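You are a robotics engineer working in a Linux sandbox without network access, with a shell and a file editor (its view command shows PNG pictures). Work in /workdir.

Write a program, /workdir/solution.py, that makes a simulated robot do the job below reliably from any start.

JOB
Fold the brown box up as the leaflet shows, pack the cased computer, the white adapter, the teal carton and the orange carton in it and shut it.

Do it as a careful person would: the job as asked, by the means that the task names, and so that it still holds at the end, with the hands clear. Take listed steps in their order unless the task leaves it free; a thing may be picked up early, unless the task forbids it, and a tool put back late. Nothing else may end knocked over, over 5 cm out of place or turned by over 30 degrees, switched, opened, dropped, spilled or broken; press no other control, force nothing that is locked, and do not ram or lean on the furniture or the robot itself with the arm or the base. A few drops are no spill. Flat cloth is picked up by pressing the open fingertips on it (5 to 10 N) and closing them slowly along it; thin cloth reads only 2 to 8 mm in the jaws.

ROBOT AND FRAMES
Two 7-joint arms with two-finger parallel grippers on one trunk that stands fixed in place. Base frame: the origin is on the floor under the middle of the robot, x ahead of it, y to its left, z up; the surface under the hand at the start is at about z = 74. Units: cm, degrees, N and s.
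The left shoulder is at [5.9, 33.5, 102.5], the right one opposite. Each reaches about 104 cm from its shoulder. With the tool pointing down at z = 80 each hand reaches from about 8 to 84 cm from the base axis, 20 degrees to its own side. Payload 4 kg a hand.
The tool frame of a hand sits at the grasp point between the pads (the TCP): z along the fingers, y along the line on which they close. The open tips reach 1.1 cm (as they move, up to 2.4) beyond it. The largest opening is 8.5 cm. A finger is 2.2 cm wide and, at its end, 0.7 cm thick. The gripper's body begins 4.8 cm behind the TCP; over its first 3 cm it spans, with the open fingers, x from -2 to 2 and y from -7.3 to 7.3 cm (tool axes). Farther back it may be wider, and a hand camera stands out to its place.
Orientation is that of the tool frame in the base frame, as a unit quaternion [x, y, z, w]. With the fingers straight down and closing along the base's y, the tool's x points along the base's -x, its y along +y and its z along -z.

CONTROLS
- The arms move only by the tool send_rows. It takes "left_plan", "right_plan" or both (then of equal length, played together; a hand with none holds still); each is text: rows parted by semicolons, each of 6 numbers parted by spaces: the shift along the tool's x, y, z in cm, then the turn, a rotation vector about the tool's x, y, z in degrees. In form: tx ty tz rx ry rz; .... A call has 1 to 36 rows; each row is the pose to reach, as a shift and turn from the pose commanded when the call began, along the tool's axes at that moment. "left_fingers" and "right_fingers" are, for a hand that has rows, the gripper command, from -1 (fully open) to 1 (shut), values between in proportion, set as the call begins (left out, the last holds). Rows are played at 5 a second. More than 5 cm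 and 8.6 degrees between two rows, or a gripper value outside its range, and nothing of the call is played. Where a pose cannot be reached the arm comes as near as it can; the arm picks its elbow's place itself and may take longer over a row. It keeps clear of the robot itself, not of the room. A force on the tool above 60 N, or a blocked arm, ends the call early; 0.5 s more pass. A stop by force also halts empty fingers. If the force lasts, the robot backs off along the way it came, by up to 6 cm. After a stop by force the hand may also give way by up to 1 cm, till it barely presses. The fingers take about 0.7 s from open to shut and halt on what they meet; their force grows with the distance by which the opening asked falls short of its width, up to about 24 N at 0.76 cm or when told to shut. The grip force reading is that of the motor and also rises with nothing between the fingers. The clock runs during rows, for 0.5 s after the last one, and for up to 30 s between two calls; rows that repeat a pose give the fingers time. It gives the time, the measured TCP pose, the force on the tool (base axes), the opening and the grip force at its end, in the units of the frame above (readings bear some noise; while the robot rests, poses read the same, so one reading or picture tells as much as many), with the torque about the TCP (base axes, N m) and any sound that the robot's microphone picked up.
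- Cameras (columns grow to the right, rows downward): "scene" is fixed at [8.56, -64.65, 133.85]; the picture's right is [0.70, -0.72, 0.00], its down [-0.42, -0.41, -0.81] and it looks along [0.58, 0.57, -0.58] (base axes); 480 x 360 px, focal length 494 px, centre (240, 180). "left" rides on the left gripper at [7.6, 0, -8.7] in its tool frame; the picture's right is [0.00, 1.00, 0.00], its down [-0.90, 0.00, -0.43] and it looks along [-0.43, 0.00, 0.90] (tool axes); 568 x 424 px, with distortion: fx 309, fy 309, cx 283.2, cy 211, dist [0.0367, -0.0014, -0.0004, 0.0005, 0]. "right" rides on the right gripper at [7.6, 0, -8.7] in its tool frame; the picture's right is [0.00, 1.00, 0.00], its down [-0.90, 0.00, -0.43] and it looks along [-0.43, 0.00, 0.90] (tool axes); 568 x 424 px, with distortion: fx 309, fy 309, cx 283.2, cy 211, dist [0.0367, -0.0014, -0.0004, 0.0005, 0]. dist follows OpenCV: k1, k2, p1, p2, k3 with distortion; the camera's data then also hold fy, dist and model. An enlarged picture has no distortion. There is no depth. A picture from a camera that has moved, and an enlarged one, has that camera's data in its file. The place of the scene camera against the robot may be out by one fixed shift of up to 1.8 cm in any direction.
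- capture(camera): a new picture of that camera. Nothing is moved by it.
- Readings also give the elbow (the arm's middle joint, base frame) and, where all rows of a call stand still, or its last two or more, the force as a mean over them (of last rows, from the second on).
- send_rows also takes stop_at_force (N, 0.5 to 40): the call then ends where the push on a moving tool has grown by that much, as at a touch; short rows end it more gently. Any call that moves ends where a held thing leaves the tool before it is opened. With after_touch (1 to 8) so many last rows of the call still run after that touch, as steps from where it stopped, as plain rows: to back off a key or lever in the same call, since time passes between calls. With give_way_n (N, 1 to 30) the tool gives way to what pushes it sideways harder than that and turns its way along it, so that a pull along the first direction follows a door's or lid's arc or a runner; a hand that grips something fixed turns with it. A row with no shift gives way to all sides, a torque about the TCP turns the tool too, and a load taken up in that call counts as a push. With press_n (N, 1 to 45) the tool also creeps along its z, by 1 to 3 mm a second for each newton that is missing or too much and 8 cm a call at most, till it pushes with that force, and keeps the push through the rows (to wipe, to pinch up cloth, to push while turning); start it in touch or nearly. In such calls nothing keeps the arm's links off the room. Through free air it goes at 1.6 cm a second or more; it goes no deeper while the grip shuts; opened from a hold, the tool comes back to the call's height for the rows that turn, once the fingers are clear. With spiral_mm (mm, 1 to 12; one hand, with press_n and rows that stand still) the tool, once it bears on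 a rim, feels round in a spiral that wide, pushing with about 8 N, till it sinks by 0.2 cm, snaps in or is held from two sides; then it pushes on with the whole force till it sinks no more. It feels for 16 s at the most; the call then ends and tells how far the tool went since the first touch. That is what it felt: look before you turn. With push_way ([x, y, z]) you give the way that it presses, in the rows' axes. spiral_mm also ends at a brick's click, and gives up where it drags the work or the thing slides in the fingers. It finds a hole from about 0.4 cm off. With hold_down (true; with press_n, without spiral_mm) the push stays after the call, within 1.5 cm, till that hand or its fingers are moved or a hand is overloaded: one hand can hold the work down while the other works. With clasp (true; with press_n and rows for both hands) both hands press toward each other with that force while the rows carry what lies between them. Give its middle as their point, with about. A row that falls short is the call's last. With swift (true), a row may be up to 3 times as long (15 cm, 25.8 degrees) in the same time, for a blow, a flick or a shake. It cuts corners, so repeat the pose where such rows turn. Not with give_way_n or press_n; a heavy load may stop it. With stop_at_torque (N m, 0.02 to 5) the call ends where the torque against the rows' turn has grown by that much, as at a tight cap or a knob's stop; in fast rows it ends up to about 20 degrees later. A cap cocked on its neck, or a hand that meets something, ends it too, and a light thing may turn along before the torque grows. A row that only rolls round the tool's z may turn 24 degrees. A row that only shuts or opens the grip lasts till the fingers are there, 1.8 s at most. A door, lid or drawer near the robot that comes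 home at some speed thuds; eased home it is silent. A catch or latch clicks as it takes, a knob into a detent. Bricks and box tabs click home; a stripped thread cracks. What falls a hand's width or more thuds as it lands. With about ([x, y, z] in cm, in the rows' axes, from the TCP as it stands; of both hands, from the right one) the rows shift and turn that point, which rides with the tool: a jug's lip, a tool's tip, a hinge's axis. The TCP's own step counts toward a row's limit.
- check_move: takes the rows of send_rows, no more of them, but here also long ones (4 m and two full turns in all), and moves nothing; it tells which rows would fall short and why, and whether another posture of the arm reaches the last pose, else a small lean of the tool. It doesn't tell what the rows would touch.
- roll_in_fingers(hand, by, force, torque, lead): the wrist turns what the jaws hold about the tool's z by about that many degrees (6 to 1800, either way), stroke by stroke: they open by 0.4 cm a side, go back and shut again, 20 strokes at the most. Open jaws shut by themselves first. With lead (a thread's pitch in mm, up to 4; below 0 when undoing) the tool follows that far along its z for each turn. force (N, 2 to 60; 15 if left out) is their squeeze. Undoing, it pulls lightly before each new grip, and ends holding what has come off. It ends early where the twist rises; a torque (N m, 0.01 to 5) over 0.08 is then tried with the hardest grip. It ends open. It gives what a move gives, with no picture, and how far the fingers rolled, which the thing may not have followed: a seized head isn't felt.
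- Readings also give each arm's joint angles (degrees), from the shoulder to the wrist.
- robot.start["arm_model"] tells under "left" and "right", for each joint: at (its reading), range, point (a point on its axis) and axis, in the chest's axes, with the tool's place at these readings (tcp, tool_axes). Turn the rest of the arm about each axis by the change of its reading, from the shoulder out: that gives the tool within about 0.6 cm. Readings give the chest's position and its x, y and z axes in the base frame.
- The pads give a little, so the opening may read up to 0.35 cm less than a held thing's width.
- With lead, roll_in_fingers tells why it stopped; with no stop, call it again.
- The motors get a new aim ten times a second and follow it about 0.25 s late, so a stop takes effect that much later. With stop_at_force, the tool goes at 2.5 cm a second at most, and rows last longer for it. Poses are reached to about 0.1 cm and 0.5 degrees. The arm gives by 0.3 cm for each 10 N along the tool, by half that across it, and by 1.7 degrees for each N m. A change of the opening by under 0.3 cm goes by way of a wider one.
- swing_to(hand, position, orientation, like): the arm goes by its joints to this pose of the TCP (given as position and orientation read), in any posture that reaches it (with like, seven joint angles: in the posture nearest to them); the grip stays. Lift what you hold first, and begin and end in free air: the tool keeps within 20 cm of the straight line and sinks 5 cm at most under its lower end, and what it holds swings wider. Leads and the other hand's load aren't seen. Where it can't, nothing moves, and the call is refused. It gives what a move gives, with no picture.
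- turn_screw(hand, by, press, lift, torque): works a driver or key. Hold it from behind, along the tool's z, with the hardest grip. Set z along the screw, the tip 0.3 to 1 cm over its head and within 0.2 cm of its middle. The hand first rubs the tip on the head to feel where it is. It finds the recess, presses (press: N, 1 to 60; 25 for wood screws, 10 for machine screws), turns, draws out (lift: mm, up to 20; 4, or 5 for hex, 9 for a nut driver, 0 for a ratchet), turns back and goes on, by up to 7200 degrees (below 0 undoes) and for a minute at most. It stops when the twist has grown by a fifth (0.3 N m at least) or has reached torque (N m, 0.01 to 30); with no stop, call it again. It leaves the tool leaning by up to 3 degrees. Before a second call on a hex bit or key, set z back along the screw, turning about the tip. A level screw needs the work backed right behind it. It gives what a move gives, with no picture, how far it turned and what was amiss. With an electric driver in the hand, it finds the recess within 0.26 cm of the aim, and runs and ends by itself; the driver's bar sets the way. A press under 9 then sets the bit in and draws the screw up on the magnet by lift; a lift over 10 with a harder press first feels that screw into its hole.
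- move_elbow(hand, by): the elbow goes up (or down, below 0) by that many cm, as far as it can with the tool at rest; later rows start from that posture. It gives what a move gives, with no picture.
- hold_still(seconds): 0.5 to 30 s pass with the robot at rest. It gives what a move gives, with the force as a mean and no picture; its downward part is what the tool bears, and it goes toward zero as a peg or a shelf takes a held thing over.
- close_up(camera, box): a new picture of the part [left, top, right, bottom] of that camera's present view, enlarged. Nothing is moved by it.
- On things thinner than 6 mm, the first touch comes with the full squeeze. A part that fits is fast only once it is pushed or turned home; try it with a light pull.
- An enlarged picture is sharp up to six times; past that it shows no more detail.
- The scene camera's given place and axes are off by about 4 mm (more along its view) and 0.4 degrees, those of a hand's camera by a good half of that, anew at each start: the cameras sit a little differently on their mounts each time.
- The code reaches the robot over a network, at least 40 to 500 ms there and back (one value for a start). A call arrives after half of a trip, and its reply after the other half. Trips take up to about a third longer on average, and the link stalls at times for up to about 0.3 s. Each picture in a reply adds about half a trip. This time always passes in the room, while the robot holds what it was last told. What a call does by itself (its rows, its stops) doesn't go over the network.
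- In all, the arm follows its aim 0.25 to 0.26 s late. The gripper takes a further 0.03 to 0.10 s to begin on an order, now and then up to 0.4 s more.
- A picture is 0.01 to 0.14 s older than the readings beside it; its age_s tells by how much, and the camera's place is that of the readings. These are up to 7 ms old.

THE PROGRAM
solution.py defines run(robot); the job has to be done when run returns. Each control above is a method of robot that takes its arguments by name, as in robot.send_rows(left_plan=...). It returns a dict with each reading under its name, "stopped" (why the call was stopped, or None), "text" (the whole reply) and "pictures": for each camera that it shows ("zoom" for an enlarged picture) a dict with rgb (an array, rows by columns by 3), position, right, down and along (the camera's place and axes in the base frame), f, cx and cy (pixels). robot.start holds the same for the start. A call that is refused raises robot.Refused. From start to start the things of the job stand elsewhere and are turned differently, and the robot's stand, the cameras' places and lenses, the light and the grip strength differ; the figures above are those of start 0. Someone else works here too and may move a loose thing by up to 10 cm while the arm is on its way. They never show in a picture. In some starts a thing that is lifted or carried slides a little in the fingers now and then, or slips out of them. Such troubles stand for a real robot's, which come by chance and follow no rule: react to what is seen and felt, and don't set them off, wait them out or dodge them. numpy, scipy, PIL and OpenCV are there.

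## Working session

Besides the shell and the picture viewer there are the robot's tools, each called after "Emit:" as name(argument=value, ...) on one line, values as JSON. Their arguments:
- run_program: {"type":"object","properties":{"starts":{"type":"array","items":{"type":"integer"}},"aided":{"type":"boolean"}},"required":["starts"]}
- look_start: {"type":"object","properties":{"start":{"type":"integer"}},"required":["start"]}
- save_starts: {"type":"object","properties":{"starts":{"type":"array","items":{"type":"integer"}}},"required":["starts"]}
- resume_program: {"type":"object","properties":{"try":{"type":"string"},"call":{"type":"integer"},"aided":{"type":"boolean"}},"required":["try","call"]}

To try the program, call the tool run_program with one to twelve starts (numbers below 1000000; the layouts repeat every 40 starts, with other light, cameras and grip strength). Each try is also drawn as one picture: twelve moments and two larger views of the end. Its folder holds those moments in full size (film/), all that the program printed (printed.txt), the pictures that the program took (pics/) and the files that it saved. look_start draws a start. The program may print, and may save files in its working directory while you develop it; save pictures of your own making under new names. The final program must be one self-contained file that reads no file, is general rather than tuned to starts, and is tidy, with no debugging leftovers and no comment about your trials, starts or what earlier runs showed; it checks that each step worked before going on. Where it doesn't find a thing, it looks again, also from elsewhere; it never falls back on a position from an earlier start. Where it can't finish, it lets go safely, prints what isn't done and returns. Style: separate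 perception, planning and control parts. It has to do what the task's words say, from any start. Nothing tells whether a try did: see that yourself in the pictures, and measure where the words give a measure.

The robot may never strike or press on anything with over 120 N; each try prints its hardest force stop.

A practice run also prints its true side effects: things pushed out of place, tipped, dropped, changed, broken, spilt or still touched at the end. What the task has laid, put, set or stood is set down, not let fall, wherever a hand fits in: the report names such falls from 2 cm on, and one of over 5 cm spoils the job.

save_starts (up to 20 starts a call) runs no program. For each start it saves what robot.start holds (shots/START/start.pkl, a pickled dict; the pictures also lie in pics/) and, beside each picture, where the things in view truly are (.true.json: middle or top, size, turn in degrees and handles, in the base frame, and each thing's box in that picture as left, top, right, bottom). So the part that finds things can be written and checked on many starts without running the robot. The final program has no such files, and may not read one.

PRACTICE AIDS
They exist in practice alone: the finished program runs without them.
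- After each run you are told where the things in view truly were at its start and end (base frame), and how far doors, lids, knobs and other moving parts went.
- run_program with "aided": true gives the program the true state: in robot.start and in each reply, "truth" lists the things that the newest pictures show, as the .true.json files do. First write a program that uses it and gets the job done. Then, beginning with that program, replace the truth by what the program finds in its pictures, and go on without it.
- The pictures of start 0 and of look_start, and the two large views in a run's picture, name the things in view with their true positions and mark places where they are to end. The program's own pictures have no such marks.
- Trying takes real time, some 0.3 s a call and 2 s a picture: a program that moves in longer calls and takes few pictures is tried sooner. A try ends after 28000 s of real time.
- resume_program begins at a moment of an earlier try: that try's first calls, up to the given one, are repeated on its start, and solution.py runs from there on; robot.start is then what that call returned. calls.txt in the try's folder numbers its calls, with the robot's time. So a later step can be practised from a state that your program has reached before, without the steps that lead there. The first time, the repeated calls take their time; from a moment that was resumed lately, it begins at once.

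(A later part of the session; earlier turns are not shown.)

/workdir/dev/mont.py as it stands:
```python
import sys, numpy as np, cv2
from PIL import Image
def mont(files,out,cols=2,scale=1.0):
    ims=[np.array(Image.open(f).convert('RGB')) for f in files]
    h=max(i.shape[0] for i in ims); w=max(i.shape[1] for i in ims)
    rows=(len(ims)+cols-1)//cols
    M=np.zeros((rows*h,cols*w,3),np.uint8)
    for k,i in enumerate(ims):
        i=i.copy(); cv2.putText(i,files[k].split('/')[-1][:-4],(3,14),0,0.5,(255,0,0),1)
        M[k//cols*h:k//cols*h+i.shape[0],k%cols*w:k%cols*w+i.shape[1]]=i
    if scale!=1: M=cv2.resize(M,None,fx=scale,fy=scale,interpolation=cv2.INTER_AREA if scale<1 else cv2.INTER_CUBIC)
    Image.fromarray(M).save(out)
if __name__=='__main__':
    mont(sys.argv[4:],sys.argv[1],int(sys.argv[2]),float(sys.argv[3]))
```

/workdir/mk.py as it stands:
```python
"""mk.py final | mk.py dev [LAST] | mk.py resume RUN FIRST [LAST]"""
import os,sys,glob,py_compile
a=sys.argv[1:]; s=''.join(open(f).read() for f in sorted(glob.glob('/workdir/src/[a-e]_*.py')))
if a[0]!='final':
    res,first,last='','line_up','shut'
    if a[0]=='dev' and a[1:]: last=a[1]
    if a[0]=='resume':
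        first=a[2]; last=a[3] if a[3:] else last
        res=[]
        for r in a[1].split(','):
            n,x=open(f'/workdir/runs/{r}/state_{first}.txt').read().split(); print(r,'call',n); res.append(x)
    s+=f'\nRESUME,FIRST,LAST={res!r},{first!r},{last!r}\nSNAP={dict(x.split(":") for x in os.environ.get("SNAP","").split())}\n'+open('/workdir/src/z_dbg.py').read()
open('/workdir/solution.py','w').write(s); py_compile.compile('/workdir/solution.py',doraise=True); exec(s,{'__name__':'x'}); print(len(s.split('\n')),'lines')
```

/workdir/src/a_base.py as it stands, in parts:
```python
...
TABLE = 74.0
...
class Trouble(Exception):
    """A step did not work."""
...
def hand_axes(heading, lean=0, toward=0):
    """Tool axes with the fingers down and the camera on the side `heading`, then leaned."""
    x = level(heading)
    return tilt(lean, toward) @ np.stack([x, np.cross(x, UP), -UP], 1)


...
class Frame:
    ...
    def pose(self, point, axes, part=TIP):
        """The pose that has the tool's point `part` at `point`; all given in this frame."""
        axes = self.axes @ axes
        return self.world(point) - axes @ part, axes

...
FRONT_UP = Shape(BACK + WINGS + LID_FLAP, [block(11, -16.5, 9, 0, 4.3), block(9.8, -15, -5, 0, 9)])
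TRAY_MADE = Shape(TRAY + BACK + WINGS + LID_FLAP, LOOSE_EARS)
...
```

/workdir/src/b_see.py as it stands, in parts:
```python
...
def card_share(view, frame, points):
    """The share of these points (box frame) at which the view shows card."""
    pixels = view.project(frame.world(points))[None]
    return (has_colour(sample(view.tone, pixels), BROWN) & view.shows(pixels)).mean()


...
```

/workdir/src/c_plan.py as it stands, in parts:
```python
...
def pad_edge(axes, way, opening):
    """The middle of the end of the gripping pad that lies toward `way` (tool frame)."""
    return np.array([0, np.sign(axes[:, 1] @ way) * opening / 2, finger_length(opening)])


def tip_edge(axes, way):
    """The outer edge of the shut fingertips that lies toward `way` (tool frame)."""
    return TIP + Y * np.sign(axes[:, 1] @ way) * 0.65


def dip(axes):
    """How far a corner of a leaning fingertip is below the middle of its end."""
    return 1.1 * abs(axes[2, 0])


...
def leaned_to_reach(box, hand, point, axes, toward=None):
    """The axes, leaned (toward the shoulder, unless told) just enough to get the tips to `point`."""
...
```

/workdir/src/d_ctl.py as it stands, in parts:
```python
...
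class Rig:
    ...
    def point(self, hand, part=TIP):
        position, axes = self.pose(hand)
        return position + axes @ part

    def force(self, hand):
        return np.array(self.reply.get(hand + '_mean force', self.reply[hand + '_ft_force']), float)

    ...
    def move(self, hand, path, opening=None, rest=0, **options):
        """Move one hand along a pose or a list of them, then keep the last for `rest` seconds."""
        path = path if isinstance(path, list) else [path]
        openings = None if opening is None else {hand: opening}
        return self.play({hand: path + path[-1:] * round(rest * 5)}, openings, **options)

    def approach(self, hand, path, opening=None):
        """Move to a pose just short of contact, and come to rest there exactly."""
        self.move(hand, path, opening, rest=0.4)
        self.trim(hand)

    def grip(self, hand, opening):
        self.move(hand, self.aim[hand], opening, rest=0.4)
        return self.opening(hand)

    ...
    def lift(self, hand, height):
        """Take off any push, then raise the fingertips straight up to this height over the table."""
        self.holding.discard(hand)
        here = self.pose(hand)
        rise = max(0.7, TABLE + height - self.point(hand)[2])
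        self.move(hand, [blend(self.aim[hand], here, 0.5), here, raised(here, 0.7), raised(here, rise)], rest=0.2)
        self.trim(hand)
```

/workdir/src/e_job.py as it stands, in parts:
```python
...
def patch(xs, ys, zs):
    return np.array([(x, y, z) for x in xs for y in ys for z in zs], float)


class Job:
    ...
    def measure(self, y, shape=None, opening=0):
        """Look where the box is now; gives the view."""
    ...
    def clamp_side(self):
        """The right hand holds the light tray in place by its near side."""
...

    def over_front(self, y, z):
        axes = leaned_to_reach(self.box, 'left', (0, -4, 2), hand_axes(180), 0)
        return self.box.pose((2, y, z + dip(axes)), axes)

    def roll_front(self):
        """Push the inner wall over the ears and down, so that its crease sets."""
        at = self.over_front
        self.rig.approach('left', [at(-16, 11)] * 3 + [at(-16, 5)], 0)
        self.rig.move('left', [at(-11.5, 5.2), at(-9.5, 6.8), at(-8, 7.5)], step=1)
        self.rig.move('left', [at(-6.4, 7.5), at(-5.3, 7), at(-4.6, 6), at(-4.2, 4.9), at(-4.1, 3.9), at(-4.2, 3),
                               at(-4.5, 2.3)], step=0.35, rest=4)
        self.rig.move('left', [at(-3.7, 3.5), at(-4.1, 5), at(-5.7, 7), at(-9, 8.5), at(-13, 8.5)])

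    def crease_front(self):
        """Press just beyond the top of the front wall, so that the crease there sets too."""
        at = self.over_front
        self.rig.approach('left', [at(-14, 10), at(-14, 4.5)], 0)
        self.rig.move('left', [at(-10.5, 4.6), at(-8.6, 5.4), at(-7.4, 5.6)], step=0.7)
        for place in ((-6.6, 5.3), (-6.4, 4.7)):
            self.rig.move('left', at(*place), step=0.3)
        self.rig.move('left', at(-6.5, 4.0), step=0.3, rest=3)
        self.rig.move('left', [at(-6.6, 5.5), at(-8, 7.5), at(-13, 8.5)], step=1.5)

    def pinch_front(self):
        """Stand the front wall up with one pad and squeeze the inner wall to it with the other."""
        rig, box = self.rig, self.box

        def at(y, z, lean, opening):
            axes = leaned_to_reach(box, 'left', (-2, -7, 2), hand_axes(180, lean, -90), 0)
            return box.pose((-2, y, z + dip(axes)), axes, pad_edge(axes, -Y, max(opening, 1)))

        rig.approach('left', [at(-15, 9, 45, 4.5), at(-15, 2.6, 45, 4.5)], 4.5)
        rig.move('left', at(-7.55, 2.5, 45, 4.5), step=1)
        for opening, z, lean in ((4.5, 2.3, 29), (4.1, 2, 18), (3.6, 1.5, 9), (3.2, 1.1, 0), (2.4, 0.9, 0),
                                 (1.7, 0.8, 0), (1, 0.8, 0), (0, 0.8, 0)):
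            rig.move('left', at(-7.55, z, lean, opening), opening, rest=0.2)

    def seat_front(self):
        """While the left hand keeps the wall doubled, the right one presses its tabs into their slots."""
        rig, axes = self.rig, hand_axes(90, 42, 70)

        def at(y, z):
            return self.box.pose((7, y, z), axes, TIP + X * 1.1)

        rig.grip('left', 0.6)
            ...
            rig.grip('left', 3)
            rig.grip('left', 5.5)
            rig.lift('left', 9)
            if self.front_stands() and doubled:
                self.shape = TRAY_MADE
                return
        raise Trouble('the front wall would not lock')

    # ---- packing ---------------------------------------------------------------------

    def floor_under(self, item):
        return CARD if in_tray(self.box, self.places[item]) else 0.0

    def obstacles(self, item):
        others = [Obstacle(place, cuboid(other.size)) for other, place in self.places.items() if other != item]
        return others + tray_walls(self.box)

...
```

```bash
cd /workdir; grep -v 'look\|fit_box' runs/051_start0/trace.txt | cut -c1-150 | sed -n 9,88p | sed 's/lock_front.//; s/|stopped in row.*/|LEFT/'
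```

```text
131 t356 roll_front L [1.8 -3.9 3.2] F[1 -1 16] o0.00 rhold-0 box[48.8,-20.3,74.1]-177t0 IW94 WT29 FW91 RFE98 LFE93 LS81
132 t358 roll_front L [1.8 -4. 2.8] F[0 1 6] o0.00 rhold0 IW98 WT33 RFE90
133 t360 roll_front L [1.9 -12.9 8.6] F[0 0 0] o0.00 rhold0 box[48.7,-20.0,74.2]-176t0 IW54 WT17 RFE87 FW52 LFE81
134 t362 crease_front.approach L [1.8 -13.7 4.7] F[0 0 -1] o0.00 rhold-0 
135 t365 crease_front L [2.1 -7.4 5.4] F[1 -1 2] o0.00 rhold0 IW57 WT19 FW83 RFE89 LFE88 LS78
136 t366 crease_front L [2.1 -6.6 5.2] F[0 -2 3] o0.00 rhold0 IW59 FW91 LFE93
137 t368 crease_front L [2.1 -6.5 5. ] F[1 -4 7] o0.00 rhold1 WT27 IW65
138 t372 crease_front L [2.1 -6.4 4.9] F[2 -3 16] o0.00 rhold0 WT31 IW67 RFE103 LFE95
139 t374 crease_front L [2.2 -13.2 8.4] F[0 0 -1] o0.00 rhold0 IW54 WT17 RFE87 FW52 LFE81
140 t377 pinch_front.approach L [-1.8 -13.3 3.9] F[0 0 -1] o4.49 rhold-0 
141 t380 pinch_front L [-2. -5.8 3.9] F[-1 -3 2] o4.52 rhold0 box[48.8,-20.3,74.2]-177t0 WT21 IW63 FW84 LFE88 RFE89
142 t381 pinch_front L [-2. -5.5 3.3] F[0 0 2] o4.47 rhold1 WT24 IW74 FW88 LFE91
143 t383 pinch_front L [-2.1 -5.5 3.2] F[0 0 2] o4.39 rhold-1 |LEFT
144 t384 pinch_front L [-2.1 -5.5 3. ] F[0 0 1] o4.16 rhold-0 |LEFT
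145 t385 pinch_front L [-2.1 -5.5 2.8] F[1 0 4] o4.11 rhold2 
146 t387 pinch_front L [-2. -5.6 2.5] F[1 -2 11] o3.76 rhold2 IW96 FW91 RFE92 LS81
147 t389 pinch_front L [-2.1 -5.8 2. ] F[1 -3 13] o3.31 rhold2 IW104 WT31 RFE94 LS83
148 t390 pinch_front L [-2. -6.2 1.1] F[0 -1 3] o2.83 rhold4 IW114 RFE90
149 t392 pinch_front L [-1.9 -6.7 0.7] F[1 0 1] o2.20 rhold4 box[48.6,-20.0,74.1]-176t0 IW122 WT35 LS86
150 t395 pinch_front L [-1.9 -7.1 0.8] F[0 -1 0] o1.30 rhold3 IW124 WT48
151 t397 pinch_front L [-1.9 -7.1 0.8] F[-1 -2 0] o0.91 rhold3 IW122 WT57
152 t399 grip R [9.7 -0.4 1.4] F[0 0 0] o2.97 box[48.6,-20.3,74.4]-176t1
153 t401 lift R [9.7 -0.4 7.9] F[-1 0 0] o2.97 
154 t403 seat_front.grip L [-1.9 -7. 0.8] F[0 0 0] o0.91 
155 t405 seat_front.approach R [7.2 -7.6 6.3] F[0 0 0] o0.02 IW120 WT60
156 t408 seat_front R [7. -7.3 5.3] F[0 1 2] o0.02 LS88
157 t409 seat_front R [7. -7.4 5.2] F[1 2 12] o0.02 
158 t411 seat_front R [7. -7.4 5.2] F[1 4 16] o0.02 
159 t413 seat_front R [7. -7.3 5.1] F[1 4 20] o0.02 
160 t414 seat_front R [6.9 -7.2 4.9] F[1 6 26] o0.02 IW114 WT66
161 t416 seat_front R [7. -7.2 4.9] F[1 5 13] o0.02 
162 t418 seat_front.grip L [-1.9 -7. 0.9] F[0 0 1] o2.52 box[48.6,-19.9,74.2]-175t0 IW96 WT64 FW88 RS88
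163 t420 seat_front R [6.7 1.4 11.6] F[0 1 0] o0.02 box[48.6,-19.6,74.1]-175t0 IW99 WT56
164 t421 grip L [-1.9 -7. 0.9] F[0 0 0] o3.10 IW96 WT49
165 t423 grip L [-1.9 -7. 0.9] F[-1 0 0] o5.51 box[48.6,-20.3,74.1]-176t0 IW72 FW55 WT37 LFE81 RFE86 LS80 RS82
166 t425 lift L [-2.1 -7.1 8.6] F[-1 0 -1] o5.49 FW53
167 t427 front_stands L [0.3 -24.1 14.6] F[1 1 0] o5.49 
168 t431 front_stands.measure.view_box R [4. 3.2 17.7] F[-1 0 0] o0.02 
    card_share 1.00
170 t435 clamp_side.approach R [10. -0.3 7.1] F[0 0 0] o3.49 
171 t437 clamp_side R [9.4 -0.6 1.1] F[0 -1 -1] o3.49 
172 t438 clamp_side.grip R [9.4 -0.6 1.1] F[0 0 0] o0.31 RS90
173 t441 crease_front.approach L [2.1 -14. 4.9] F[0 0 0] o0.01 rhold-0 
174 t444 crease_front L [2.1 -7.3 5.6] F[-1 0 0] o0.01 rhold-0 
175 t446 crease_front L [2.2 -6.5 5.4] F[-1 1 2] o0.01 rhold0 
176 t447 crease_front L [2.2 -6.1 5.2] F[0 1 7] o0.01 rhold-0 IW75 FW56 LFE85
177 t452 crease_front L [2.2 -6.3 4.5] F[0 3 8] o0.01 rhold-0 IW85 WT39 FW54 LS89
178 t454 crease_front L [1.9 -13.1 8.5] F[0 0 -1] o0.01 rhold1 IW72 LFE81 LS80
179 t457 pinch_front.approach L [-1.7 -13.4 4. ] F[0 0 -1] o4.56 rhold0 WT37
180 t459 pinch_front L [-2.2 -5.7 4. ] F[-1 -4 1] o4.61 rhold-0 box[48.8,-20.9,74.2]-178t0 IW69 FW83 LFE88 RFE89
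181 t461 pinch_front L [-2.2 -5.3 3.2] F[0 -3 -1] o4.61 rhold-0 
182 t462 pinch_front L [-2.2 -5.3 2.8] F[0 -2 -1] o4.51 rhold0 |LEFT
183 t463 pinch_front L [-2. -5.5 2.7] F[1 -2 3] o4.40 rhold-1 WT34 FW76
184 t465 pinch_front L [-2. -5.7 2.1] F[0 -2 5] o3.92 rhold-3 IW93 WT27 FW81 LS84
185 t467 pinch_front L [-1.9 -6. 0.9] F[1 0 -1] o3.26 rhold-0 |LEFT
186 t469 pinch_front L [-2. -6. 1.1] F[2 0 -1] o3.26 rhold-1 box[48.6,-20.7,74.3]-176t0
187 t470 pinch_front L [-2. -6.4 1. ] F[1 2 0] o2.79 rhold1 IW109
188 t472 pinch_front L [-1.9 -6.8 0.8] F[1 1 0] o1.94 rhold2 IW115 WT47 LS86
189 t474 pinch_front L [-2. -7.1 0.9] F[1 2 -1] o1.44 rhold0 FW90 WT55
190 t475 pinch_front L [-2. -7.2 0.9] F[0 0 0] o0.94 rhold-0 IW121 WT58 LFE90
191 t477 grip R [9.7 -0.5 1.3] F[0 0 0] o3.01 
192 t479 lift R [9.7 -0.7 7.9] F[0 -1 0] o3.01 
193 t480 seat_front.grip L [-2. -7.2 0.9] F[0 0 0] o0.94 
194 t483 seat_front.approach R [7.1 -7.3 6.2] F[0 0 0] o0.01 
195 t485 seat_front R [7. -7.3 5.3] F[1 1 1] o0.01 box[48.5,-20.6,74.4]-176t2
196 t487 seat_front R [7. -7.3 5.1] F[1 2 10] o0.01 WT60
197 t488 seat_front R [7. -7.4 5.1] F[2 4 16] o0.01 IW118
198 t490 seat_front R [7. -7.4 5.1] F[2 4 20] o0.01 WT63
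199 t492 seat_front R [7. -7.3 4.9] F[2 6 26] o0.01 IW111 WT69
200 t494 seat_front R [7. -7.4 4.9] F[2 4 11] o0.01 LS88
201 t495 seat_front.grip L [-2. -7.1 1. ] F[0 0 0] o2.51 box[48.5,-20.1,74.2]-176t0 IW96 WT62 FW88 RS87
202 t497 seat_front R [7.2 1. 11.9] F[0 0 -1] o0.01 WT58
203 t499 grip L [-2. -7.1 0.9] F[0 0 0] o3.13 box[48.4,-19.8,74.1]-176t0 WT51
204 t500 grip L [-2. -7.1 0.9] F[0 0 0] o5.52 box[48.5,-20.6,74.1]-176t0 IW72 FW55 WT39 LFE81 RFE86 LS80 RS82
205 t502 lift L [-1.9 -7.1 9.3] F[0 0 1] o5.47 FW53
206 t505 front_stands L [0. -23.7 13.9] F[0 0 0] o5.47 
207 t509 front_stands.measure.view_box R [4.2 2.9 17.8] F[0 0 0] o0.01 
    card_share 1.00
TROUBLE the front wall would not lock
209 t511 let_go.grip L [-0.1 -23.9 13.9] F[0 0 0] o6.98 
```

```bash
cd /workdir && python3 - <<'E'
p='src/e_job.py'; s=open(p).read()
a=s.index("    def over_front(self"); b=s.index("    # ---- packing")
s=s[:a]+'''    def roll_front(self):
        """Take the inner wall by its end over the ears and down, without leaning on the ears."""
        box = self.box

        def at(y, z, lean):
            axes = leaned_to_reach(box, 'left', (0, -4, 2), hand_axes(180, lean, -90), 0)
            return box.pose((2, y, z + dip(axes)), axes, tip_edge(axes, -Y))

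        self.rig.approach('left', [at(-16, 11, 45), at(-15, 5.4, 45)], 0)
        self.rig.move('left', [at(-11.5, 5.6, 45), at(-9.3, 6.4, 45), at(-7.2, 6.6, 45)], step=1)
        for place in ((-5.5, 6.1, 40), (-4.8, 5.2, 35), (-4.9, 4.2, 28), (-5, 3, 20)):
            self.rig.move('left', at(*place), step=0.4)
        self.rig.move('left', at(-5.3, 1.9, 12), step=0.4, rest=2)
        self.rig.move('left', [at(-4.4, 3.5, 12), at(-4.6, 5.5, 20), at(-6, 8, 30), at(-13, 10, 45)])

    def pinch_front(self):
        """Stand the front wall up with one pad and squeeze the inner wall to it with the other.

        Toward the end the hand leans out, so that the inner pad lifts the tabs over the floor.
        """
        rig, box = self.rig, self.box

        def at(y, z, lean, opening):
            axes = leaned_to_reach(box, 'left', (0, -7, 2), hand_axes(180, lean, -90), 0)
            return box.pose((1, y, z + dip(axes)), axes, pad_edge(axes, -Y, max(opening, 1)))

        rig.approach('left', [at(-15, 9, 45, 4.5), at(-15, 2.6, 45, 4.5)], 4.5)
        rig.move('left', at(-7.55, 2.5, 45, 4.5), step=1)
        for opening, z, lean in ((4.5, 2.3, 29), (4.1, 2, 18), (3.6, 1.5, 9), (3.2, 0.7, 0), (2.4, 0.6, 0),
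                                 (1.7, 0.6, 3), (1, 0.6, 8), (0, 0.6, 13)):
            rig.move('left', at(-7.55, z, lean, opening), opening, rest=0.2)
        rig.move('left', rig.aim['left'], rest=1)
        rig.move('left', at(-7.55, 0.6, 0, 0), rest=2)
        doubled = 0.6 < rig.opening('left') < 1.3
        for opening in (0.9, 1.25, 1.6, 3, 5.5):
            rig.grip('left', opening)
        rig.lift('left', 9)
        return doubled

    def seat_front(self):
        """Press on top of the doubled wall, which drives its tabs into the slots."""
        axes = leaned_to_reach(self.box, 'left', (0, -7, 4.4), hand_axes(180), 0)

        def at(z):
            return self.box.pose((0, -6.95, z + dip(axes)), axes)

        self.rig.approach('left', [at(9)] * 3 + [at(5.5)], 0)
        for z in (4.2, 3.8):
            self.rig.move('left', at(z), rest=0.4)
        seated = self.rig.force('left')[2] > 3 and self.rig.point('left')[2] - TABLE - dip(axes) < 4.8
        self.rig.move('left', [at(5), at(9)])
        return seated

    def front_stands(self):
        """Whether the front wall stays upright by itself."""
        self.rig.move('left', self.box.pose((0, -24, 14), hand_axes(180, 20, -60)))
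        view = self.measure(3, FRONT_UP)
        return card_share(view, self.box, patch(range(-7, 8), (-10.5, -11), [0])) < 0.3

    def lock_front(self):
        rig = self.rig
        self.measure(9, FRONT_UP)
        for attempt in range(3):
            self.clamp_side()
            if attempt == 0:
                self.roll_front()
            self.pinch_front()
            rig.holding.discard('right')
            rig.grip('right', 3)
            rig.lift('right', 8)
            if self.front_stands() and self.seat_front():
                self.shape = TRAY_MADE
                return
        raise Trouble('the front wall would not lock')

'''+s[b:]
open(p,'w').write(s)
E
python3 mk.py resume 045_start0,045_start23 lock_front
```

```text
045_start0 call 123
045_start23 call 110
1565 lines
```

Emit:
resume_program(try="runs/045_start0", call=123, aided=true)

```text
start 0: the program ran to its end; ended at 511 s after 94 calls; force stops 0; side effects: none; picture: runs/052_start0/film.png
truly, at the start (base frame, cm): brown box middle [49.6, -11.1, 74.1], turned -154.0 degrees; cased computer middle [79.0, 18.3, 75.3], turned 165.0 degrees; brown box inside top [49.7, -11.3, 74.3], turned -154.0 degrees; white adapter middle [52.9, 12.7, 75.2], turned 13.0 degrees; teal carton middle [62.9, 14.1, 75.2], turned -100.0 degrees; orange carton middle [51.7, 21.7, 75.1], turned 161.0 degrees; brown box back wall middle [53.8, -19.6, 74.1], turned to -0.0 degrees (shut 90.0, open 0.0); brown box right back ear middle [43.3, -24.7, 74.1], turned to 0.0 degrees (shut 90.0, open 0.0); brown box lid middle [57.7, -27.7, 74.1], turned to 0.0 degrees (shut 90.0, open 0.0); brown box left back ear middle [64.3, -14.5, 74.1], turned to 0.0 degrees (shut 90.0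, open 0.0); brown box right side middle [39.1, -16.3, 74.1], turned to 0.0 degrees (shut 90.0, open 0.0); brown box left side middle [60.2, -6.0, 74.1], turned to 0.0 degrees (shut 90.0, open 0.0); brown box front wall middle [45.5, -2.6, 74.1], turned to -0.0 degrees (shut 90.0, open 0.0); brown box right lid wing middle [48.2, -32.6, 74.1], turned to 0.0 degrees (shut 90.0, open 0.0); brown box left lid wing middle [67.5, -23.2, 74.1], turned to 0.0 degrees (shut 90.0, open 0.0); brown box wall top middle [44.4, -0.5, 74.1], turned to -0.0 degrees (shut 90.0, open 0.0)
truly, at the end (base frame, cm): brown box middle [48.6, -20.0, 74.2], turned -176.0 degrees; cased computer middle [79.0, 18.3, 75.3], turned 165.0 degrees; brown box inside top [48.6, -20.1, 74.3], turned -176.0 degrees; white adapter middle [52.9, 12.7, 75.2], turned 13.0 degrees; orange carton middle [51.7, 21.7, 75.1], turned 161.0 degrees; brown box right back ear middle [41.5, -27.9, 76.5], turned to 82.7 degrees (shut 90.0, open 0.0); brown box right side middle [38.6, -20.7, 76.2], turned to 81.6 degrees (shut 90.0, open 0.0); brown box inner wall middle [48.0, -11.8, 78.9], turned to 72.5 degrees (shut 90.0, open 0.0); brown box right front ear middle [40.6, -13.3, 76.5], turned to 86.4 degrees (shut 90.0, open 0.0); brown box wall top middle [47.8, -10.0, 77.8], turned to 31.2 degrees (shut 90.0, open 0.0); brown box back wall middle [49.3, -29.4, 74.2], turned to -0.1 degrees (shut 90.0, open 0.0); brown box left back ear middle [56.9, -26.8, 76.6], turned to 82.1 degrees (shut 90.0, open 0.0); brown box front wall middle [47.9, -11.3, 75.8], turned to 52.4 degrees (shut 90.0, open 0.0); brown box left side middle [58.6, -19.2, 76.2], turned to 79.1 degrees (shut 90.0, open 0.0); brown box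 left front ear middle [55.5, -12.0, 76.6], turned to 80.9 degrees (shut 90.0, open 0.0); brown box lid middle [49.9, -38.3, 74.2], turned to 0.1 degrees (shut 90.0, open 0.0)
truly, parts that move: brown box back wall turns from 90 (shut) to 0 (open) degrees: -0 at the start, -0.9 to 0.4 on the way, -0.1 at the end; brown box right back ear turns from 90 (shut) to 0 (open) degrees: 0 at the start, 0 to 82.8 on the way, 82.7 at the end; brown box lid turns from 90 (shut) to 0 (open) degrees: 0 at the start, -0.2 to 0.1 on the way, 0.1 at the end; brown box left back ear turns from 90 (shut) to 0 (open) degrees: 0 at the start, 0 to 82.3 on the way, 82.1 at the end; brown box right side turns from 90 (shut) to 0 (open) degrees: 0 at the start, 0 to 91.6 on the way, 81.6 at the end; brown box left side turns from 90 (shut) to 0 (open) degrees: 0 at the start, 0 to 88.2 on the way, 79.1 at the end; brown box front wall turns from 90 (shut) to 0 (open) degrees: -0 at the start, -0 to 91.9 on the way, 52.4 at the end; brown box right lid wing turns from 90 (shut) to 0 (open) degrees: 0 at the start, 0 to 0.2 on the way, 0.2 at the end
Stopped: the front wall would not lock. Not done: lock the front wall, pack the four things, move the tray to the middle, fold the back wall and the flap, fold the wings, raise the lid, shut the lid.
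```

```bash
cd /workdir; grep -v 'look\|fit_box' runs/052_start0/trace.txt | cut -c1-150 | sed -n 7,36p | sed 's/lock_front.//; s/|stopped in row.*/|LEFT/'; grep -o '<[^>]*>' /dev/null; python3 dev/mont.py /tmp/m.png 3 1 runs/052_start0/film/*0[2-7]*.png; ls runs/052_start0/film
```

```text
129 t344 roll_front.approach L [1.9 -14.6 5.8] F[-1 0 -1] o0.00 rhold0 
130 t347 roll_front L [1.8 -6.6 7.1] F[1 -2 0] o0.00 rhold2 IW3 WT20 FW91 RFE90 LFE93
131 t348 roll_front L [1.9 -5.1 6.6] F[-1 -4 2] o0.00 rhold-1 box[48.8,-20.4,74.2]-177t0 IW10 WT36 RFE105 LFE98
132 t350 roll_front L [1.8 -4.4 6.1] F[0 -7 7] o0.00 rhold0 IW22 WT39 RFE117
133 t352 roll_front L [1.8 -4.1 5.3] F[2 -4 10] o0.00 rhold0 IW44 WT37
134 t353 roll_front L [1.8 -4.1 4.6] F[2 -6 17] o0.00 rhold-0 IW63 LS80
135 t356 roll_front L [1.9 -4.1 2.6] F[0 2 12] o0.00 rhold0 box[48.7,-20.1,74.1]-176t0 IW100 FW89 RFE90 LFE90 LS83
136 t359 roll_front L [1.7 -12.6 10.6] F[0 0 -1] o0.00 rhold0 RFE87 IW52 WT19 FW52 LFE81 LS80
137 t360 pinch_front.approach L [0.8 -13.2 4.1] F[0 0 0] o4.51 rhold0 
138 t363 pinch_front L [1.1 -5.8 4. ] F[-1 -2 0] o4.56 rhold0 WT22 IW59 FW85 RFE89 LFE88 LS78
139 t364 pinch_front L [1.2 -5.4 3.3] F[-1 -2 1] o4.54 rhold0 WT26 IW70 FW91 LFE94
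140 t366 pinch_front L [1. -5.5 3. ] F[0 -2 6] o4.07 rhold-0 IW84 RFE92
141 t368 pinch_front L [1. -5.6 2.5] F[1 -4 11] o3.69 rhold0 IW97 LS81
142 t370 pinch_front L [1.1 -5.9 1. ] F[-1 -2 4] o3.43 rhold-0 IW104 WT28 RFE90 LFE90
143 t372 pinch_front L [1.1 -6.3 0.6] F[1 2 2] o3.04 rhold0 IW114 LS83
144 t373 pinch_front L [1.2 -6.6 0.5] F[1 4 -1] o2.89 rhold4 box[48.7,-19.8,74.3]-175t1 IW117
145 t374 pinch_front L [1.3 -6.8 0.6] F[2 4 1] o2.55 rhold2 IW120 WT33
146 t376 pinch_front L [1.1 -7. 0.6] F[1 1 -1] o1.52 rhold5 IW124 WT46 LS86
147 t378 pinch_front L [1.1 -7. 0.7] F[1 1 -2] o1.52 rhold5 
148 t381 pinch_front L [1. -7. 0.6] F[-1 -3 0] o0.98 rhold2 box[48.8,-20.2,74.4]-176t1 IW121 WT58
149 t383 pinch_front.grip L [1. -7. 0.6] F[1 -1 0] o1.27 rhold2 IW123 WT50
150 t384 pinch_front.grip L [1.1 -6.9 0.7] F[0 -1 1] o1.42 rhold1 
151 t386 pinch_front.grip L [1.2 -7. 0.6] F[0 1 0] o1.69 rhold1 box[48.7,-19.9,74.2]-175t1 IW120 WT47
152 t388 pinch_front.grip L [1.2 -6.9 0.7] F[0 1 1] o3.09 rhold1 IW109 FW88 WT45
153 t390 pinch_front.grip L [1.2 -7.1 0.6] F[0 0 0] o5.51 rhold1 FW59 IW72 WT29 RFE87 LFE82 LS80
154 t392 pinch_front.lift L [1.4 -7. 9. ] F[1 0 0] o5.48 rhold1 FW52
155 t394 grip R [9.6 -0.5 1.5] F[0 0 0] o2.98 RS82
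156 t396 lift R [9.6 -0.9 8. ] F[0 0 1] o2.98 
157 t398 front_stands L [-0.3 -23.9 14.2] F[0 0 0] o5.48 
158 t402 front_stands.measure.view_box R [4.2 3.1 17.7] F[0 0 0] o0.00 
00_328s.png
01_347s.png
02_366s.png
03_366s.png
04_386s.png
05_408s.png
06_430s.png
07_452s.png
08_477s.png
09_477s.png
10_503s.png
11_511s.png
```

```bash
cd /workdir && python3 - <<'E'
p='src/e_job.py'; s=open(p).read()
a=s.index("    def roll_front(self):")
s=s[:a]+'''    def crease_front(self):
        """Press just beyond the top of the front wall till it lies on the ears, so that the crease there sets."""
        rig, box = self.rig, self.box
        axes = leaned_to_reach(box, 'left', (0, -4, 2), hand_axes(180), 0)

        def at(y, z):
            return box.pose((2, y, z + dip(axes)), axes)

        rig.approach('left', [at(-16, 11)] * 3 + [at(-16, 5)], 0)
        rig.move('left', [at(-11.5, 4.9), at(-9.5, 5.7), at(-8.2, 6.1)], step=1)
        rig.move('left', [at(-7.2, 6), at(-6.5, 5.6), at(-6.1, 5)], step=0.3)
        for y, z in ((-6.2, 4.2), (-6.3, 3.8), (-6.5, 3.4), (-6.9, 3.1)):
            rig.move('left', at(y, z), step=0.2, rest=0.6)
            if rig.point('left')[2] - TABLE - dip(axes) < 4.95:
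                break
        rig.move('left', rig.aim['left'], rest=2)
        rig.move('left', [at(-6.4, 5.5), at(-9, 6.5), at(-13, 6.5)], step=1.5)

'''+s[a:]
s=s.replace('''            if attempt == 0:
                self.roll_front()''','''            if attempt == 0:
                self.crease_front()
                self.roll_front()''')
s=s.replace('''        self.rig.approach('left', [at(-16, 11, 45), at(-15, 5.4, 45)], 0)
        self.rig.move('left', [at(-11.5, 5.6, 45), at(-9.3, 6.4, 45), at(-7.2, 6.6, 45)], step=1)
''','''        self.rig.approach('left', at(-13, 6.2, 45), 0)
        self.rig.move('left', [at(-9.3, 6.4, 45), at(-7.2, 6.6, 45)], step=1)
''')
open(p,'w').write(s)
E
python3 mk.py resume 045_start0,045_start23 lock_front
```

```text
045_start0 call 123
045_start23 call 110
1584 lines
```

Emit:
resume_program(try="runs/045_start0", call=123, aided=true)

```text
start 0: the program ran to its end; ended at 981 s after 316 calls; force stops 0; side effects: none; picture: runs/053_start0/film.png
truly, at the start (base frame, cm): brown box middle [49.6, -11.1, 74.1], turned -154.0 degrees; cased computer middle [79.0, 18.3, 75.3], turned 165.0 degrees; brown box inside top [49.7, -11.3, 74.3], turned -154.0 degrees; white adapter middle [52.9, 12.7, 75.2], turned 13.0 degrees; teal carton middle [62.9, 14.1, 75.2], turned -100.0 degrees; orange carton middle [51.7, 21.7, 75.1], turned 161.0 degrees; brown box back wall middle [53.8, -19.6, 74.1], turned to -0.0 degrees (shut 90.0, open 0.0); brown box right back ear middle [43.3, -24.7, 74.1], turned to 0.0 degrees (shut 90.0, open 0.0); brown box lid middle [57.7, -27.7, 74.1], turned to 0.0 degrees (shut 90.0, open 0.0); brown box left back ear middle [64.3, -14.5, 74.1], turned to 0.0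 degrees (shut 90.0, open 0.0); brown box right side middle [39.1, -16.3, 74.1], turned to 0.0 degrees (shut 90.0, open 0.0); brown box left side middle [60.2, -6.0, 74.1], turned to 0.0 degrees (shut 90.0, open 0.0); brown box front wall middle [45.5, -2.6, 74.1], turned to -0.0 degrees (shut 90.0, open 0.0); brown box right lid wing middle [48.2, -32.6, 74.1], turned to 0.0 degrees (shut 90.0, open 0.0); brown box left lid wing middle [67.5, -23.2, 74.1], turned to 0.0 degrees (shut 90.0, open 0.0); brown box wall top middle [44.4, -0.5, 74.1], turned to -0.0 degrees (shut 90.0, open 0.0)
truly, at the end (base frame, cm): brown box middle [49.7, -7.0, 74.1], turned 179.0 degrees; cased computer middle [52.6, -4.9, 75.6], turned -179.0 degrees; brown box inside top [49.7, -7.2, 74.3], turned 179.0 degrees; white adapter middle [44.6, -4.5, 75.5], turned -1.0 degrees; teal carton middle [45.3, -10.6, 75.5], turned 179.0 degrees; orange carton middle [53.3, -10.6, 75.4], turned 180.0 degrees; brown box wall top middle [49.8, 0.1, 78.3], turned to 82.2 degrees (shut 90.0, open 0.0); brown box inner wall middle [49.8, -0.3, 76.3], turned to 96.7 degrees (shut 90.0, open 0.0); brown box front wall middle [49.8, 0.4, 76.2], turned to 89.3 degrees (shut 90.0, open 0.0); brown box left side middle [59.4, -7.2, 76.2], turned to 88.5 degrees (shut 90.0, open 0.0); brown box right back ear middle [42.2, -14.3, 76.2], turned to 83.1 degrees (shut 90.0, open 0.0); brown box right lid wing middle [40.2, -25.2, 77.6], turned to 87.5 degrees (shut 90.0, open 0.0); brown box left back ear middle [57.0, -14.5, 76.2], turned to 82.6 degrees (shut 90.0, open 0.0); brown box right side middle [40.0, -6.9, 76.2], turned to 88.6 degrees (shut 90.0, open 0.0); brown box back wall middle [49.6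, -16.5, 74.5], turned to 11.2 degrees (shut 90.0, open 0.0); brown box lid middle [49.4, -25.3, 76.1], turned to -1.9 degrees (shut 90.0, open 0.0)
truly, parts that move: brown box back wall turns from 90 (shut) to 0 (open) degrees: -0 at the start, -0.7 to 85.6 on the way, 11.2 at the end; brown box right back ear turns from 90 (shut) to 0 (open) degrees: 0 at the start, 0 to 87.7 on the way, 83.1 at the end; brown box lid turns from 90 (shut) to 0 (open) degrees: 0 at the start, -9.7 to 42.3 on the way, -1.9 at the end; brown box left back ear turns from 90 (shut) to 0 (open) degrees: 0 at the start, 0 to 89.1 on the way, 82.6 at the end; brown box right side turns from 90 (shut) to 0 (open) degrees: 0 at the start, 0 to 90 on the way, 88.6 at the end; brown box left side turns from 90 (shut) to 0 (open) degrees: 0 at the start, 0 to 90.7 on the way, 88.5 at the end; brown box front wall turns from 90 (shut) to 0 (open) degrees: -0 at the start, -0 to 91.8 on the way, 89.3 at the end; brown box right lid wing turns from 90 (shut) to 0 (open) degrees: 0 at the start, 0 to 160.6 on the way, 87.5 at the end
Stopped: a move ended early: out of reach. Not done: raise the lid, shut the lid.
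```

```bash
cd /workdir; cat > dev/tr.sh <<'E'
#!/bin/bash
# tr.sh RUN FROM TO [width]
awk -v a="===== $2" -v b="===== $3" 'index($0,a){p=1} index($0,b){p=0} p' /workdir/runs/$1/trace.txt | grep -v 'look *$' | sed 's/|stopped in row \([0-9]*\).*left the tool; the commanded pose is now the measured one\.\?/|LEFT\1/; s/lock_front\.//; s/into_tray\.//; s/^\([0-9]*\) t[0-9]* /\1 /; s/\. /.0 /g' | cut -c1-${4:-150}
E
chmod +x dev/tr.sh; dev/tr.sh 053_start0 lock_front centre_tray | sed -n 6,175p
```

```text
128 clamp_side.grip R [9.5 -0.6 1.4] F[0 0 0] o0.28 RS90
129 crease_front.approach L [1.8 -16.1 4.9] F[0 0 -1] o0.04 rhold0 
130 crease_front L [1.9 -7.9 6.3] F[1 -2 0] o0.04 rhold-1 IW2 WT20 FW88 RFE89 LFE90
131 crease_front L [1.8 -6.2 5.6] F[1 -7 7] o0.04 rhold1 box[48.9,-20.4,74.1]-177t0 IW10 WT40 FW92 RFE116 LFE100
132 crease_front L [1.8 -5.9 5.2] F[2 -6 14] o0.04 rhold-0 WT54 LFE104 LS79
133 crease_front L [1.8 -5.8 4.9] F[1 0 12] o0.04 rhold0 WT67 RFE106 LFE107 LS82
134 crease_front L [1.8 -5.8 4.8] F[1 0 12] o0.04 rhold-0 WT70 RFE100
135 crease_front L [1.9 -12.8 6.7] F[0 1 1] o0.04 rhold0 box[48.8,-19.9,74.2]-176t0 IW2 WT37 RFE87 FW52 LFE81 LS80
136 roll_front.approach L [1.9 -12.4 6.9] F[0 0 0] o0.04 rhold0 
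137 roll_front L [2.1 -6.9 7.0 ] F[-1 -1 1] o0.04 rhold0 WT43 FW79 RFE89 LFE86
138 roll_front L [2.1 -4.9 6.5] F[-1 0 2] o0.04 rhold0 WT49 FW91 LFE99
139 roll_front L [2.1 -4.3 5.7] F[0 -3 4] o0.04 rhold-0 IW10 WT61 RFE99
140 roll_front L [2.1 -4.2 4.8] F[0 1 5] o0.04 rhold-1 WT78 RFE90 LS87
141 roll_front L [2.1 -4.2 3.6] F[1 -1 9] o0.04 rhold1 IW13 WT98 LFE95 LS91
142 roll_front L [2.0 -4.3 2.5] F[1 2 10] o0.04 rhold0 IW38 LFE91
143 roll_front L [2.3 -12.4 10.2] F[0 0 0] o0.04 rhold-0 RFE87 IW17 WT55 FW52 LFE81 LS80
144 pinch_front.approach L [1.2 -13.2 4.0 ] F[0 0 0] o4.42 rhold-0 
145 pinch_front L [0.9 -6.0 3.9] F[-1 -3 2] o4.56 rhold-0 box[48.8,-20.2,74.2]-176t0 WT62 FW82 RFE89 LFE96
146 pinch_front L [0.9 -5.5 3.3] F[1 -1 2] o4.49 rhold-0 WT68 IW23 FW91 LFE107 LS84
147 pinch_front L [1.0 -5.6 2.5] F[0 -1 3] o4.13 rhold1 WT84 IW25 LFE98 LS90
148 pinch_front L [0.9 -5.8 2.0 ] F[1 -3 4] o3.83 rhold-0 |LEFT3 WT96 IW28 FW88 LFE90
149 pinch_front L [1.0 -5.8 1.8] F[0 -2 5] o3.74 rhold4 IW30
150 pinch_front L [0.9 -5.9 0.9] F[1 -1 4] o3.40 rhold5 IW45
151 pinch_front L [1.0 -6.5 0.6] F[2 0 0] o2.62 rhold3 IW58
152 pinch_front L [0.9 -6.6 0.7] F[2 1 -2] o2.35 rhold3 box[48.7,-19.9,74.3]-176t1 IW64
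153 pinch_front L [1.0 -7.1 0.7] F[3 2 0] o1.79 rhold3 IW89 WT78
154 pinch_front L [1.0 -7.1 0.7] F[2 4 0] o1.58 rhold5 IW98 WT73
155 pinch_front L [1.0 -7.1 0.7] F[2 3 0] o1.58 rhold5 
156 pinch_front L [0.9 -7.1 0.8] F[2 -2 3] o0.98 rhold2 box[48.7,-20.2,74.1]-176t0 IW109 WT71
157 pinch_front.grip L [0.8 -7.1 0.6] F[0 -1 1] o1.04 rhold3 IW103 WT76
158 pinch_front.grip L [0.9 -7.1 0.6] F[0 -1 0] o1.22 rhold3 
159 pinch_front.grip L [0.9 -7.1 0.6] F[0 0 0] o1.65 rhold3 
160 pinch_front.grip L [0.9 -7.1 0.6] F[0 0 0] o3.04 rhold3 IW101 WT78
161 pinch_front.grip L [0.9 -7.1 0.6] F[0 0 0] o5.53 rhold3 
162 pinch_front.lift L [0.8 -7.1 8.8] F[-1 0 0] o5.53 rhold4 
163 grip R [9.7 -0.5 1.3] F[0 0 0] o3.01 
164 lift R [9.7 -0.3 8.4] F[-1 -1 0] o3.01 
165 front_stands L [0.5 -24.1 14.1] F[0 0 0] o5.53 
166 front_stands.measure.view_box R [4.3 2.7 17.5] F[0 0 0] o0.00 
    fit_box 48.51 -20.29 184.27 moved -0.15 -0.10 -0.07 n 140/144 ERR -0.09 -0.19 0.27
    card_share 0.00
168 seat_front.approach L [0.3 -7.1 5.7] F[0 0 -1] o0.01 
169 seat_front L [-0.1 -7.0 4.5] F[1 -1 4] o0.01 |heard: click, click WT82 IW97
170 seat_front L [-0.1 -6.9 4.5] F[2 -2 10] o0.01 FW90
171 seat_front L [0.0 -6.9 9.2] F[0 0 0] o0.01 
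===== pack [ 31  60 -44  58  38  75 -73] [ 13   6  -7 130  21  21 -34]
172 pack.lift L [-0.4 -6.9 14.1] F[1 1 0] o0.01 
173 pack.park L [-5.1 -53.8 25.9] F[-1 -1 1] o0.01 
174 pack.check_tray.park R [4.2 10.0 17.4] F[1 0 1] o0.00 
175 check_tray.measure.view_box R [4.4 2.0 17.3] F[0 0 0] o8.47 
    fit_box 48.58 -20.21 184.14 moved 0.07 0.08 -0.13 n 183/223 ERR -0.12 -0.11 0.14
    find_item cased computer none
    find_item white adapter none
    find_item teal carton none
    find_item orange carton none
177 pack.park R [4.4 10.1 17.3] F[-1 0 0] o8.47 
178 pack.survey L [3.4 -33.1 34.7] F[0 1 0] o8.50 
179 pack.survey.look  adap[52.9,12.7,75.2]13t0 oran[51.7,21.7,75.1]161t0
    find_item cased computer 0.78 78.77 18.12 166.40 ERR -0.23 -0.18 1.40
    find_item white adapter 0.75 52.72 12.60 13.60 ERR -0.18 -0.10 0.60
    find_item teal carton 0.66 62.60 14.00 80.40 ERR -0.30 -0.10 0.40
    find_item orange carton 0.68 51.53 21.65 161.20 ERR -0.17 -0.05 0.20
180 pack.park R [4.4 10.0 17.3] F[0 0 0] o8.47 
181 pick.approach L [-33.2 -35.8 7.5] F[0 0 -1] o8.50 
    find_item cased computer 0.81 78.80 18.27 165.20 ERR -0.20 -0.03 0.20
183 pick.approach L [-33.3 -35.9 4.0 ] F[0 0 -1] o8.50 
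    find_item cased computer 0.78 78.83 18.22 165.20 ERR -0.17 -0.08 0.20
185 pack.pick L [-33.3 -36.0 4.2] F[0 0 1] o8.03 
186 pack.pick L [-33.3 -35.9 0.7] F[0 0 0] o8.03 
187 pick.grip L [-33.2 -35.9 0.8] F[0 0 1] o5.40 comp[78.9,18.0,75.4]165t0
188 set_aside.set_down L [1.5 -14.0 5.1] F[0 0 -1] o5.40 comp[45.8,-6.3,79.7]165t0
189 set_aside.set_down L [1.6 -14.0 0.7] F[0 -1 0] o5.40 |stopped in row 2 (left hand): the force on the tool changed by as much as was asked; the com
190 set_aside.set_down.grip L [1.7 -13.9 0.7] F[0 0 0] o6.33 
191 set_aside.set_down.lift L [2.0 -13.6 7.8] F[0 1 0] o6.33 
192 pack.park L [-6.1 -54.3 26.3] F[1 0 0] o6.33 
193 pick.approach R [2.2 -14.1 6.9] F[0 0 0] o8.47 
    find_item cased computer 0.76 45.63 -6.48 165.60 ERR -0.07 -0.18 0.60
195 pick.approach R [2.1 -14.0 4.3] F[0 0 -1] o8.47 
    find_item cased computer 0.71 45.61 -6.50 164.80 ERR -0.09 -0.20 -0.20
197 pack.pick R [2.0 -13.9 4.0 ] F[0 0 1] o8.00 
198 pack.pick R [1.9 -13.8 0.5] F[1 -1 0] o8.00 
199 pick.grip R [1.8 -13.9 0.5] F[0 -1 0] o5.37 
200 pack.set_down R [-2.1 -4.8 6.0 ] F[-1 1 0] o0.01 |LEFT9 comp[45.9,-7.4,75.3]164t0
201 pack.grip R [-2.0 -5.1 6.0 ] F[0 0 0] o8.50 
202 pack.park L [-6.1 -54.2 26.3] F[0 0 0] o6.33 
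203 pack.check_tray.park R [4.4 9.5 17.8] F[0 0 0] o8.50 
204 check_tray.measure.view_box R [4.2 1.7 17.6] F[0 0 0] o8.50 
    fit_box 48.57 -20.24 184.20 moved -0.01 -0.02 0.06 n 185/223 ERR -0.13 -0.14 0.20
    find_item cased computer none
    find_item white adapter none
    find_item teal carton none
    find_item orange carton none
206 pack.park R [4.3 9.5 17.7] F[1 0 1] o8.50 
207 pack.survey L [2.4 -33.4 34.9] F[1 1 0] o8.50 
    find_item cased computer none
    find_item white adapter 0.77 52.72 12.58 13.20 ERR -0.18 -0.12 0.20
    find_item teal carton 0.67 62.60 13.98 80.40 ERR -0.30 -0.12 0.40
    find_item orange carton 0.69 51.50 21.66 161.60 ERR -0.20 -0.04 0.60
209 pack.survey L [-7.5 -40.5 34.8] F[-1 0 -1] o8.50 
    find_item cased computer none
211 pack.survey L [8.8 -25.7 34.6] F[1 0 0] o8.50 
    find_item cased computer 0.66 45.65 -7.64 163.60 ERR -0.25 -0.24 -0.40
213 pack.park L [-6.2 -54.4 26.0 ] F[0 1 0] o8.50 
214 pick.approach R [2.1 -13.3 7.4] F[0 0 -1] o8.50 
    find_item cased computer 0.76 45.73 -7.60 164.80 ERR -0.17 -0.20 0.80
216 pick.approach R [1.8 -12.9 4.1] F[0 0 -1] o8.50 comp[50.6,-5.8,75.3]164t0
    find_item cased computer 0.67 50.48 -5.94 164.40 ERR -0.12 -0.14 0.40
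218 pick.approach R [-2.9 -14.1 7.4] F[-1 0 0] o8.50 
    find_item cased computer 0.74 50.53 -5.94 164.80 ERR -0.07 -0.14 0.80
220 pick.approach R [-3.1 -14.3 4.2] F[0 0 -1] o8.50 
    find_item cased computer 0.70 50.55 -5.92 164.40 ERR -0.05 -0.12 0.40
222 pack.pick R [-3.0 -14.0 4.1] F[0 0 0] o8.01 
223 pack.pick R [-2.8 -13.8 0.7] F[0 0 0] o8.01 
224 pick.grip R [-2.9 -13.8 0.7] F[0 0 0] o5.40 comp[50.6,-6.3,75.4]164t0
225 pack.set_down R [-3.5 -1.4 6.1] F[0 1 -2] o5.40 comp[52.1,-18.6,80.7]-176t0
226 pack.set_down R [-3.5 -2.0 1.0 ] F[1 1 1] o5.40 |stopped in row 2 (right hand): the force on the tool changed by as much as was asked; the command
227 set_down.grip R [-3.5 -2.0 1.1] F[0 0 0] o6.37 
228 set_down.lift R [-3.5 -1.9 8.4] F[1 0 1] o6.37 
229 pack.park L [-6.2 -54.4 26.1] F[0 0 0] o8.50 
230 pack.check_tray.park R [4.2 10.3 17.9] F[0 1 0] o6.37 
231 check_tray.measure.view_box R [4.3 2.0 17.9] F[0 -1 0] o8.50 
    fit_box 48.59 -20.23 184.18 moved 0.02 0.01 -0.02 n 187/225 ERR -0.11 -0.13 0.18
    find_item cased computer 0.74 51.90 -18.23 4.00 ERR -0.10 -0.23 0.00
    find_item white adapter none
    find_item teal carton none
    find_item orange carton none
233 pack.park R [4.4 10.1 17.9] F[0 1 0] o8.50 
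234 pack.survey L [2.4 -33.1 34.5] F[0 1 0] o8.50 
    find_item white adapter 0.77 52.72 12.59 13.60 ERR -0.18 -0.11 0.60
    find_item teal carton 0.67 62.60 13.95 80.40 ERR -0.30 -0.15 0.40
    find_item orange carton 0.69 51.53 21.64 162.00 ERR -0.17 -0.06 1.00
236 pack.park R [4.4 10.1 17.9] F[0 0 0] o8.50 
237 pick.approach L [-7.0 -32.7 7.6] F[0 0 0] o8.50 
    find_item white adapter 0.69 52.85 12.59 13.20 ERR -0.05 -0.11 0.20
239 pick.approach L [-6.8 -32.4 4.5] F[0 0 -1] o8.50 
    find_item white adapter 0.68 52.88 12.59 13.20 ERR -0.02 -0.11 0.20
241 pack.pick L [-6.7 -32.5 4.3] F[0 -1 0] o6.65 
242 pack.pick L [-6.7 -32.5 0.8] F[0 0 0] o6.65 
243 pick.grip L [-6.7 -32.5 0.8] F[0 0 0] o4.02 
244 set_aside.set_down L [2.2 -14.2 4.6] F[0 0 -1] o4.02 adap[45.3,-6.3,79.0]13t0
245 set_aside.set_down L [2.1 -14.1 0.9] F[0 0 -1] o4.02 |stopped in row 1 (left hand): the force on the tool changed by as much as was asked; the com
246 set_aside.set_down.grip L [2.1 -14.1 1.0 ] F[0 0 0] o4.93 
247 set_aside.set_down.lift L [1.6 -13.7 7.9] F[0 0 0] o4.93 
248 pack.park L [-5.6 -54.2 25.9] F[-1 0 1] o4.93 
249 pick.approach R [2.4 -13.9 7.9] F[0 0 -1] o8.50 
    find_item white adapter 0.71 45.36 -6.48 12.40 ERR -0.14 -0.08 -0.60
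251 pick.approach R [2.3 -13.8 4.2] F[0 0 -1] o8.50 
    find_item white adapter 0.70 45.39 -6.51 12.40 ERR -0.11 -0.11 -0.60
253 pack.pick R [2.1 -13.9 4.3] F[-1 1 0] o6.63 
254 pack.pick R [1.9 -13.8 0.8] F[-1 -1 1] o6.63 
255 pick.grip R [1.9 -13.8 0.9] F[0 0 0] o3.99 adap[45.5,-6.6,75.2]12t0
256 pack.set_down R [4.7 -2.5 6.3] F[0 0 -1] o3.99 adap[43.5,-18.1,80.7]4t0
257 pack.set_down R [4.8 -2.3 1.1] F[1 0 2] o3.99 |stopped in row 2 (right hand): the force on the tool changed by as much as was asked; the commanded
258 set_down.grip R [4.7 -2.3 1.2] F[0 0 0] o4.89 
259 set_down.lift R [4.5 -2.3 8.2] F[0 0 0] o4.89 
260 pack.park L [-5.6 -54.2 25.8] F[0 0 0] o4.93 
261 pack.check_tray.park R [4.1 10.2 17.9] F[0 0 0] o4.89 
262 check_tray.measure.view_box R [3.9 2.2 17.8] F[0 0 0] o8.50 
    fit_box 48.59 -20.24 184.20 moved 0.01 -0.01 0.02 n 207/248 ERR -0.11 -0.14 0.20
    find_item cased computer 0.70 51.88 -18.21 4.00 ERR -0.12 -0.21 0.00
    find_item white adapter 0.85 43.31 -18.46 4.40 ERR -0.09 -0.16 0.40
    find_item teal carton none
    find_item orange carton none
264 pack.park R [4.1 10.2 17.7] F[0 0 0] o8.50 
265 pack.survey L [3.1 -33.4 34.6] F[1 1 0] o8.50 
    find_item teal carton 0.67 62.60 14.01 80.40 ERR -0.30 -0.09 0.40
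    find_item orange carton 0.69 51.53 21.66 161.60 ERR -0.17 -0.04 0.60
267 pack.park R [4.1 10.2 17.7] F[0 0 0] o8.50 
268 pick.approach L [-16.5 -33.5 7.6] F[0 0 0] o8.50 
    find_item teal carton 0.67 62.85 14.17 80.80 ERR -0.05 0.07 0.80
```

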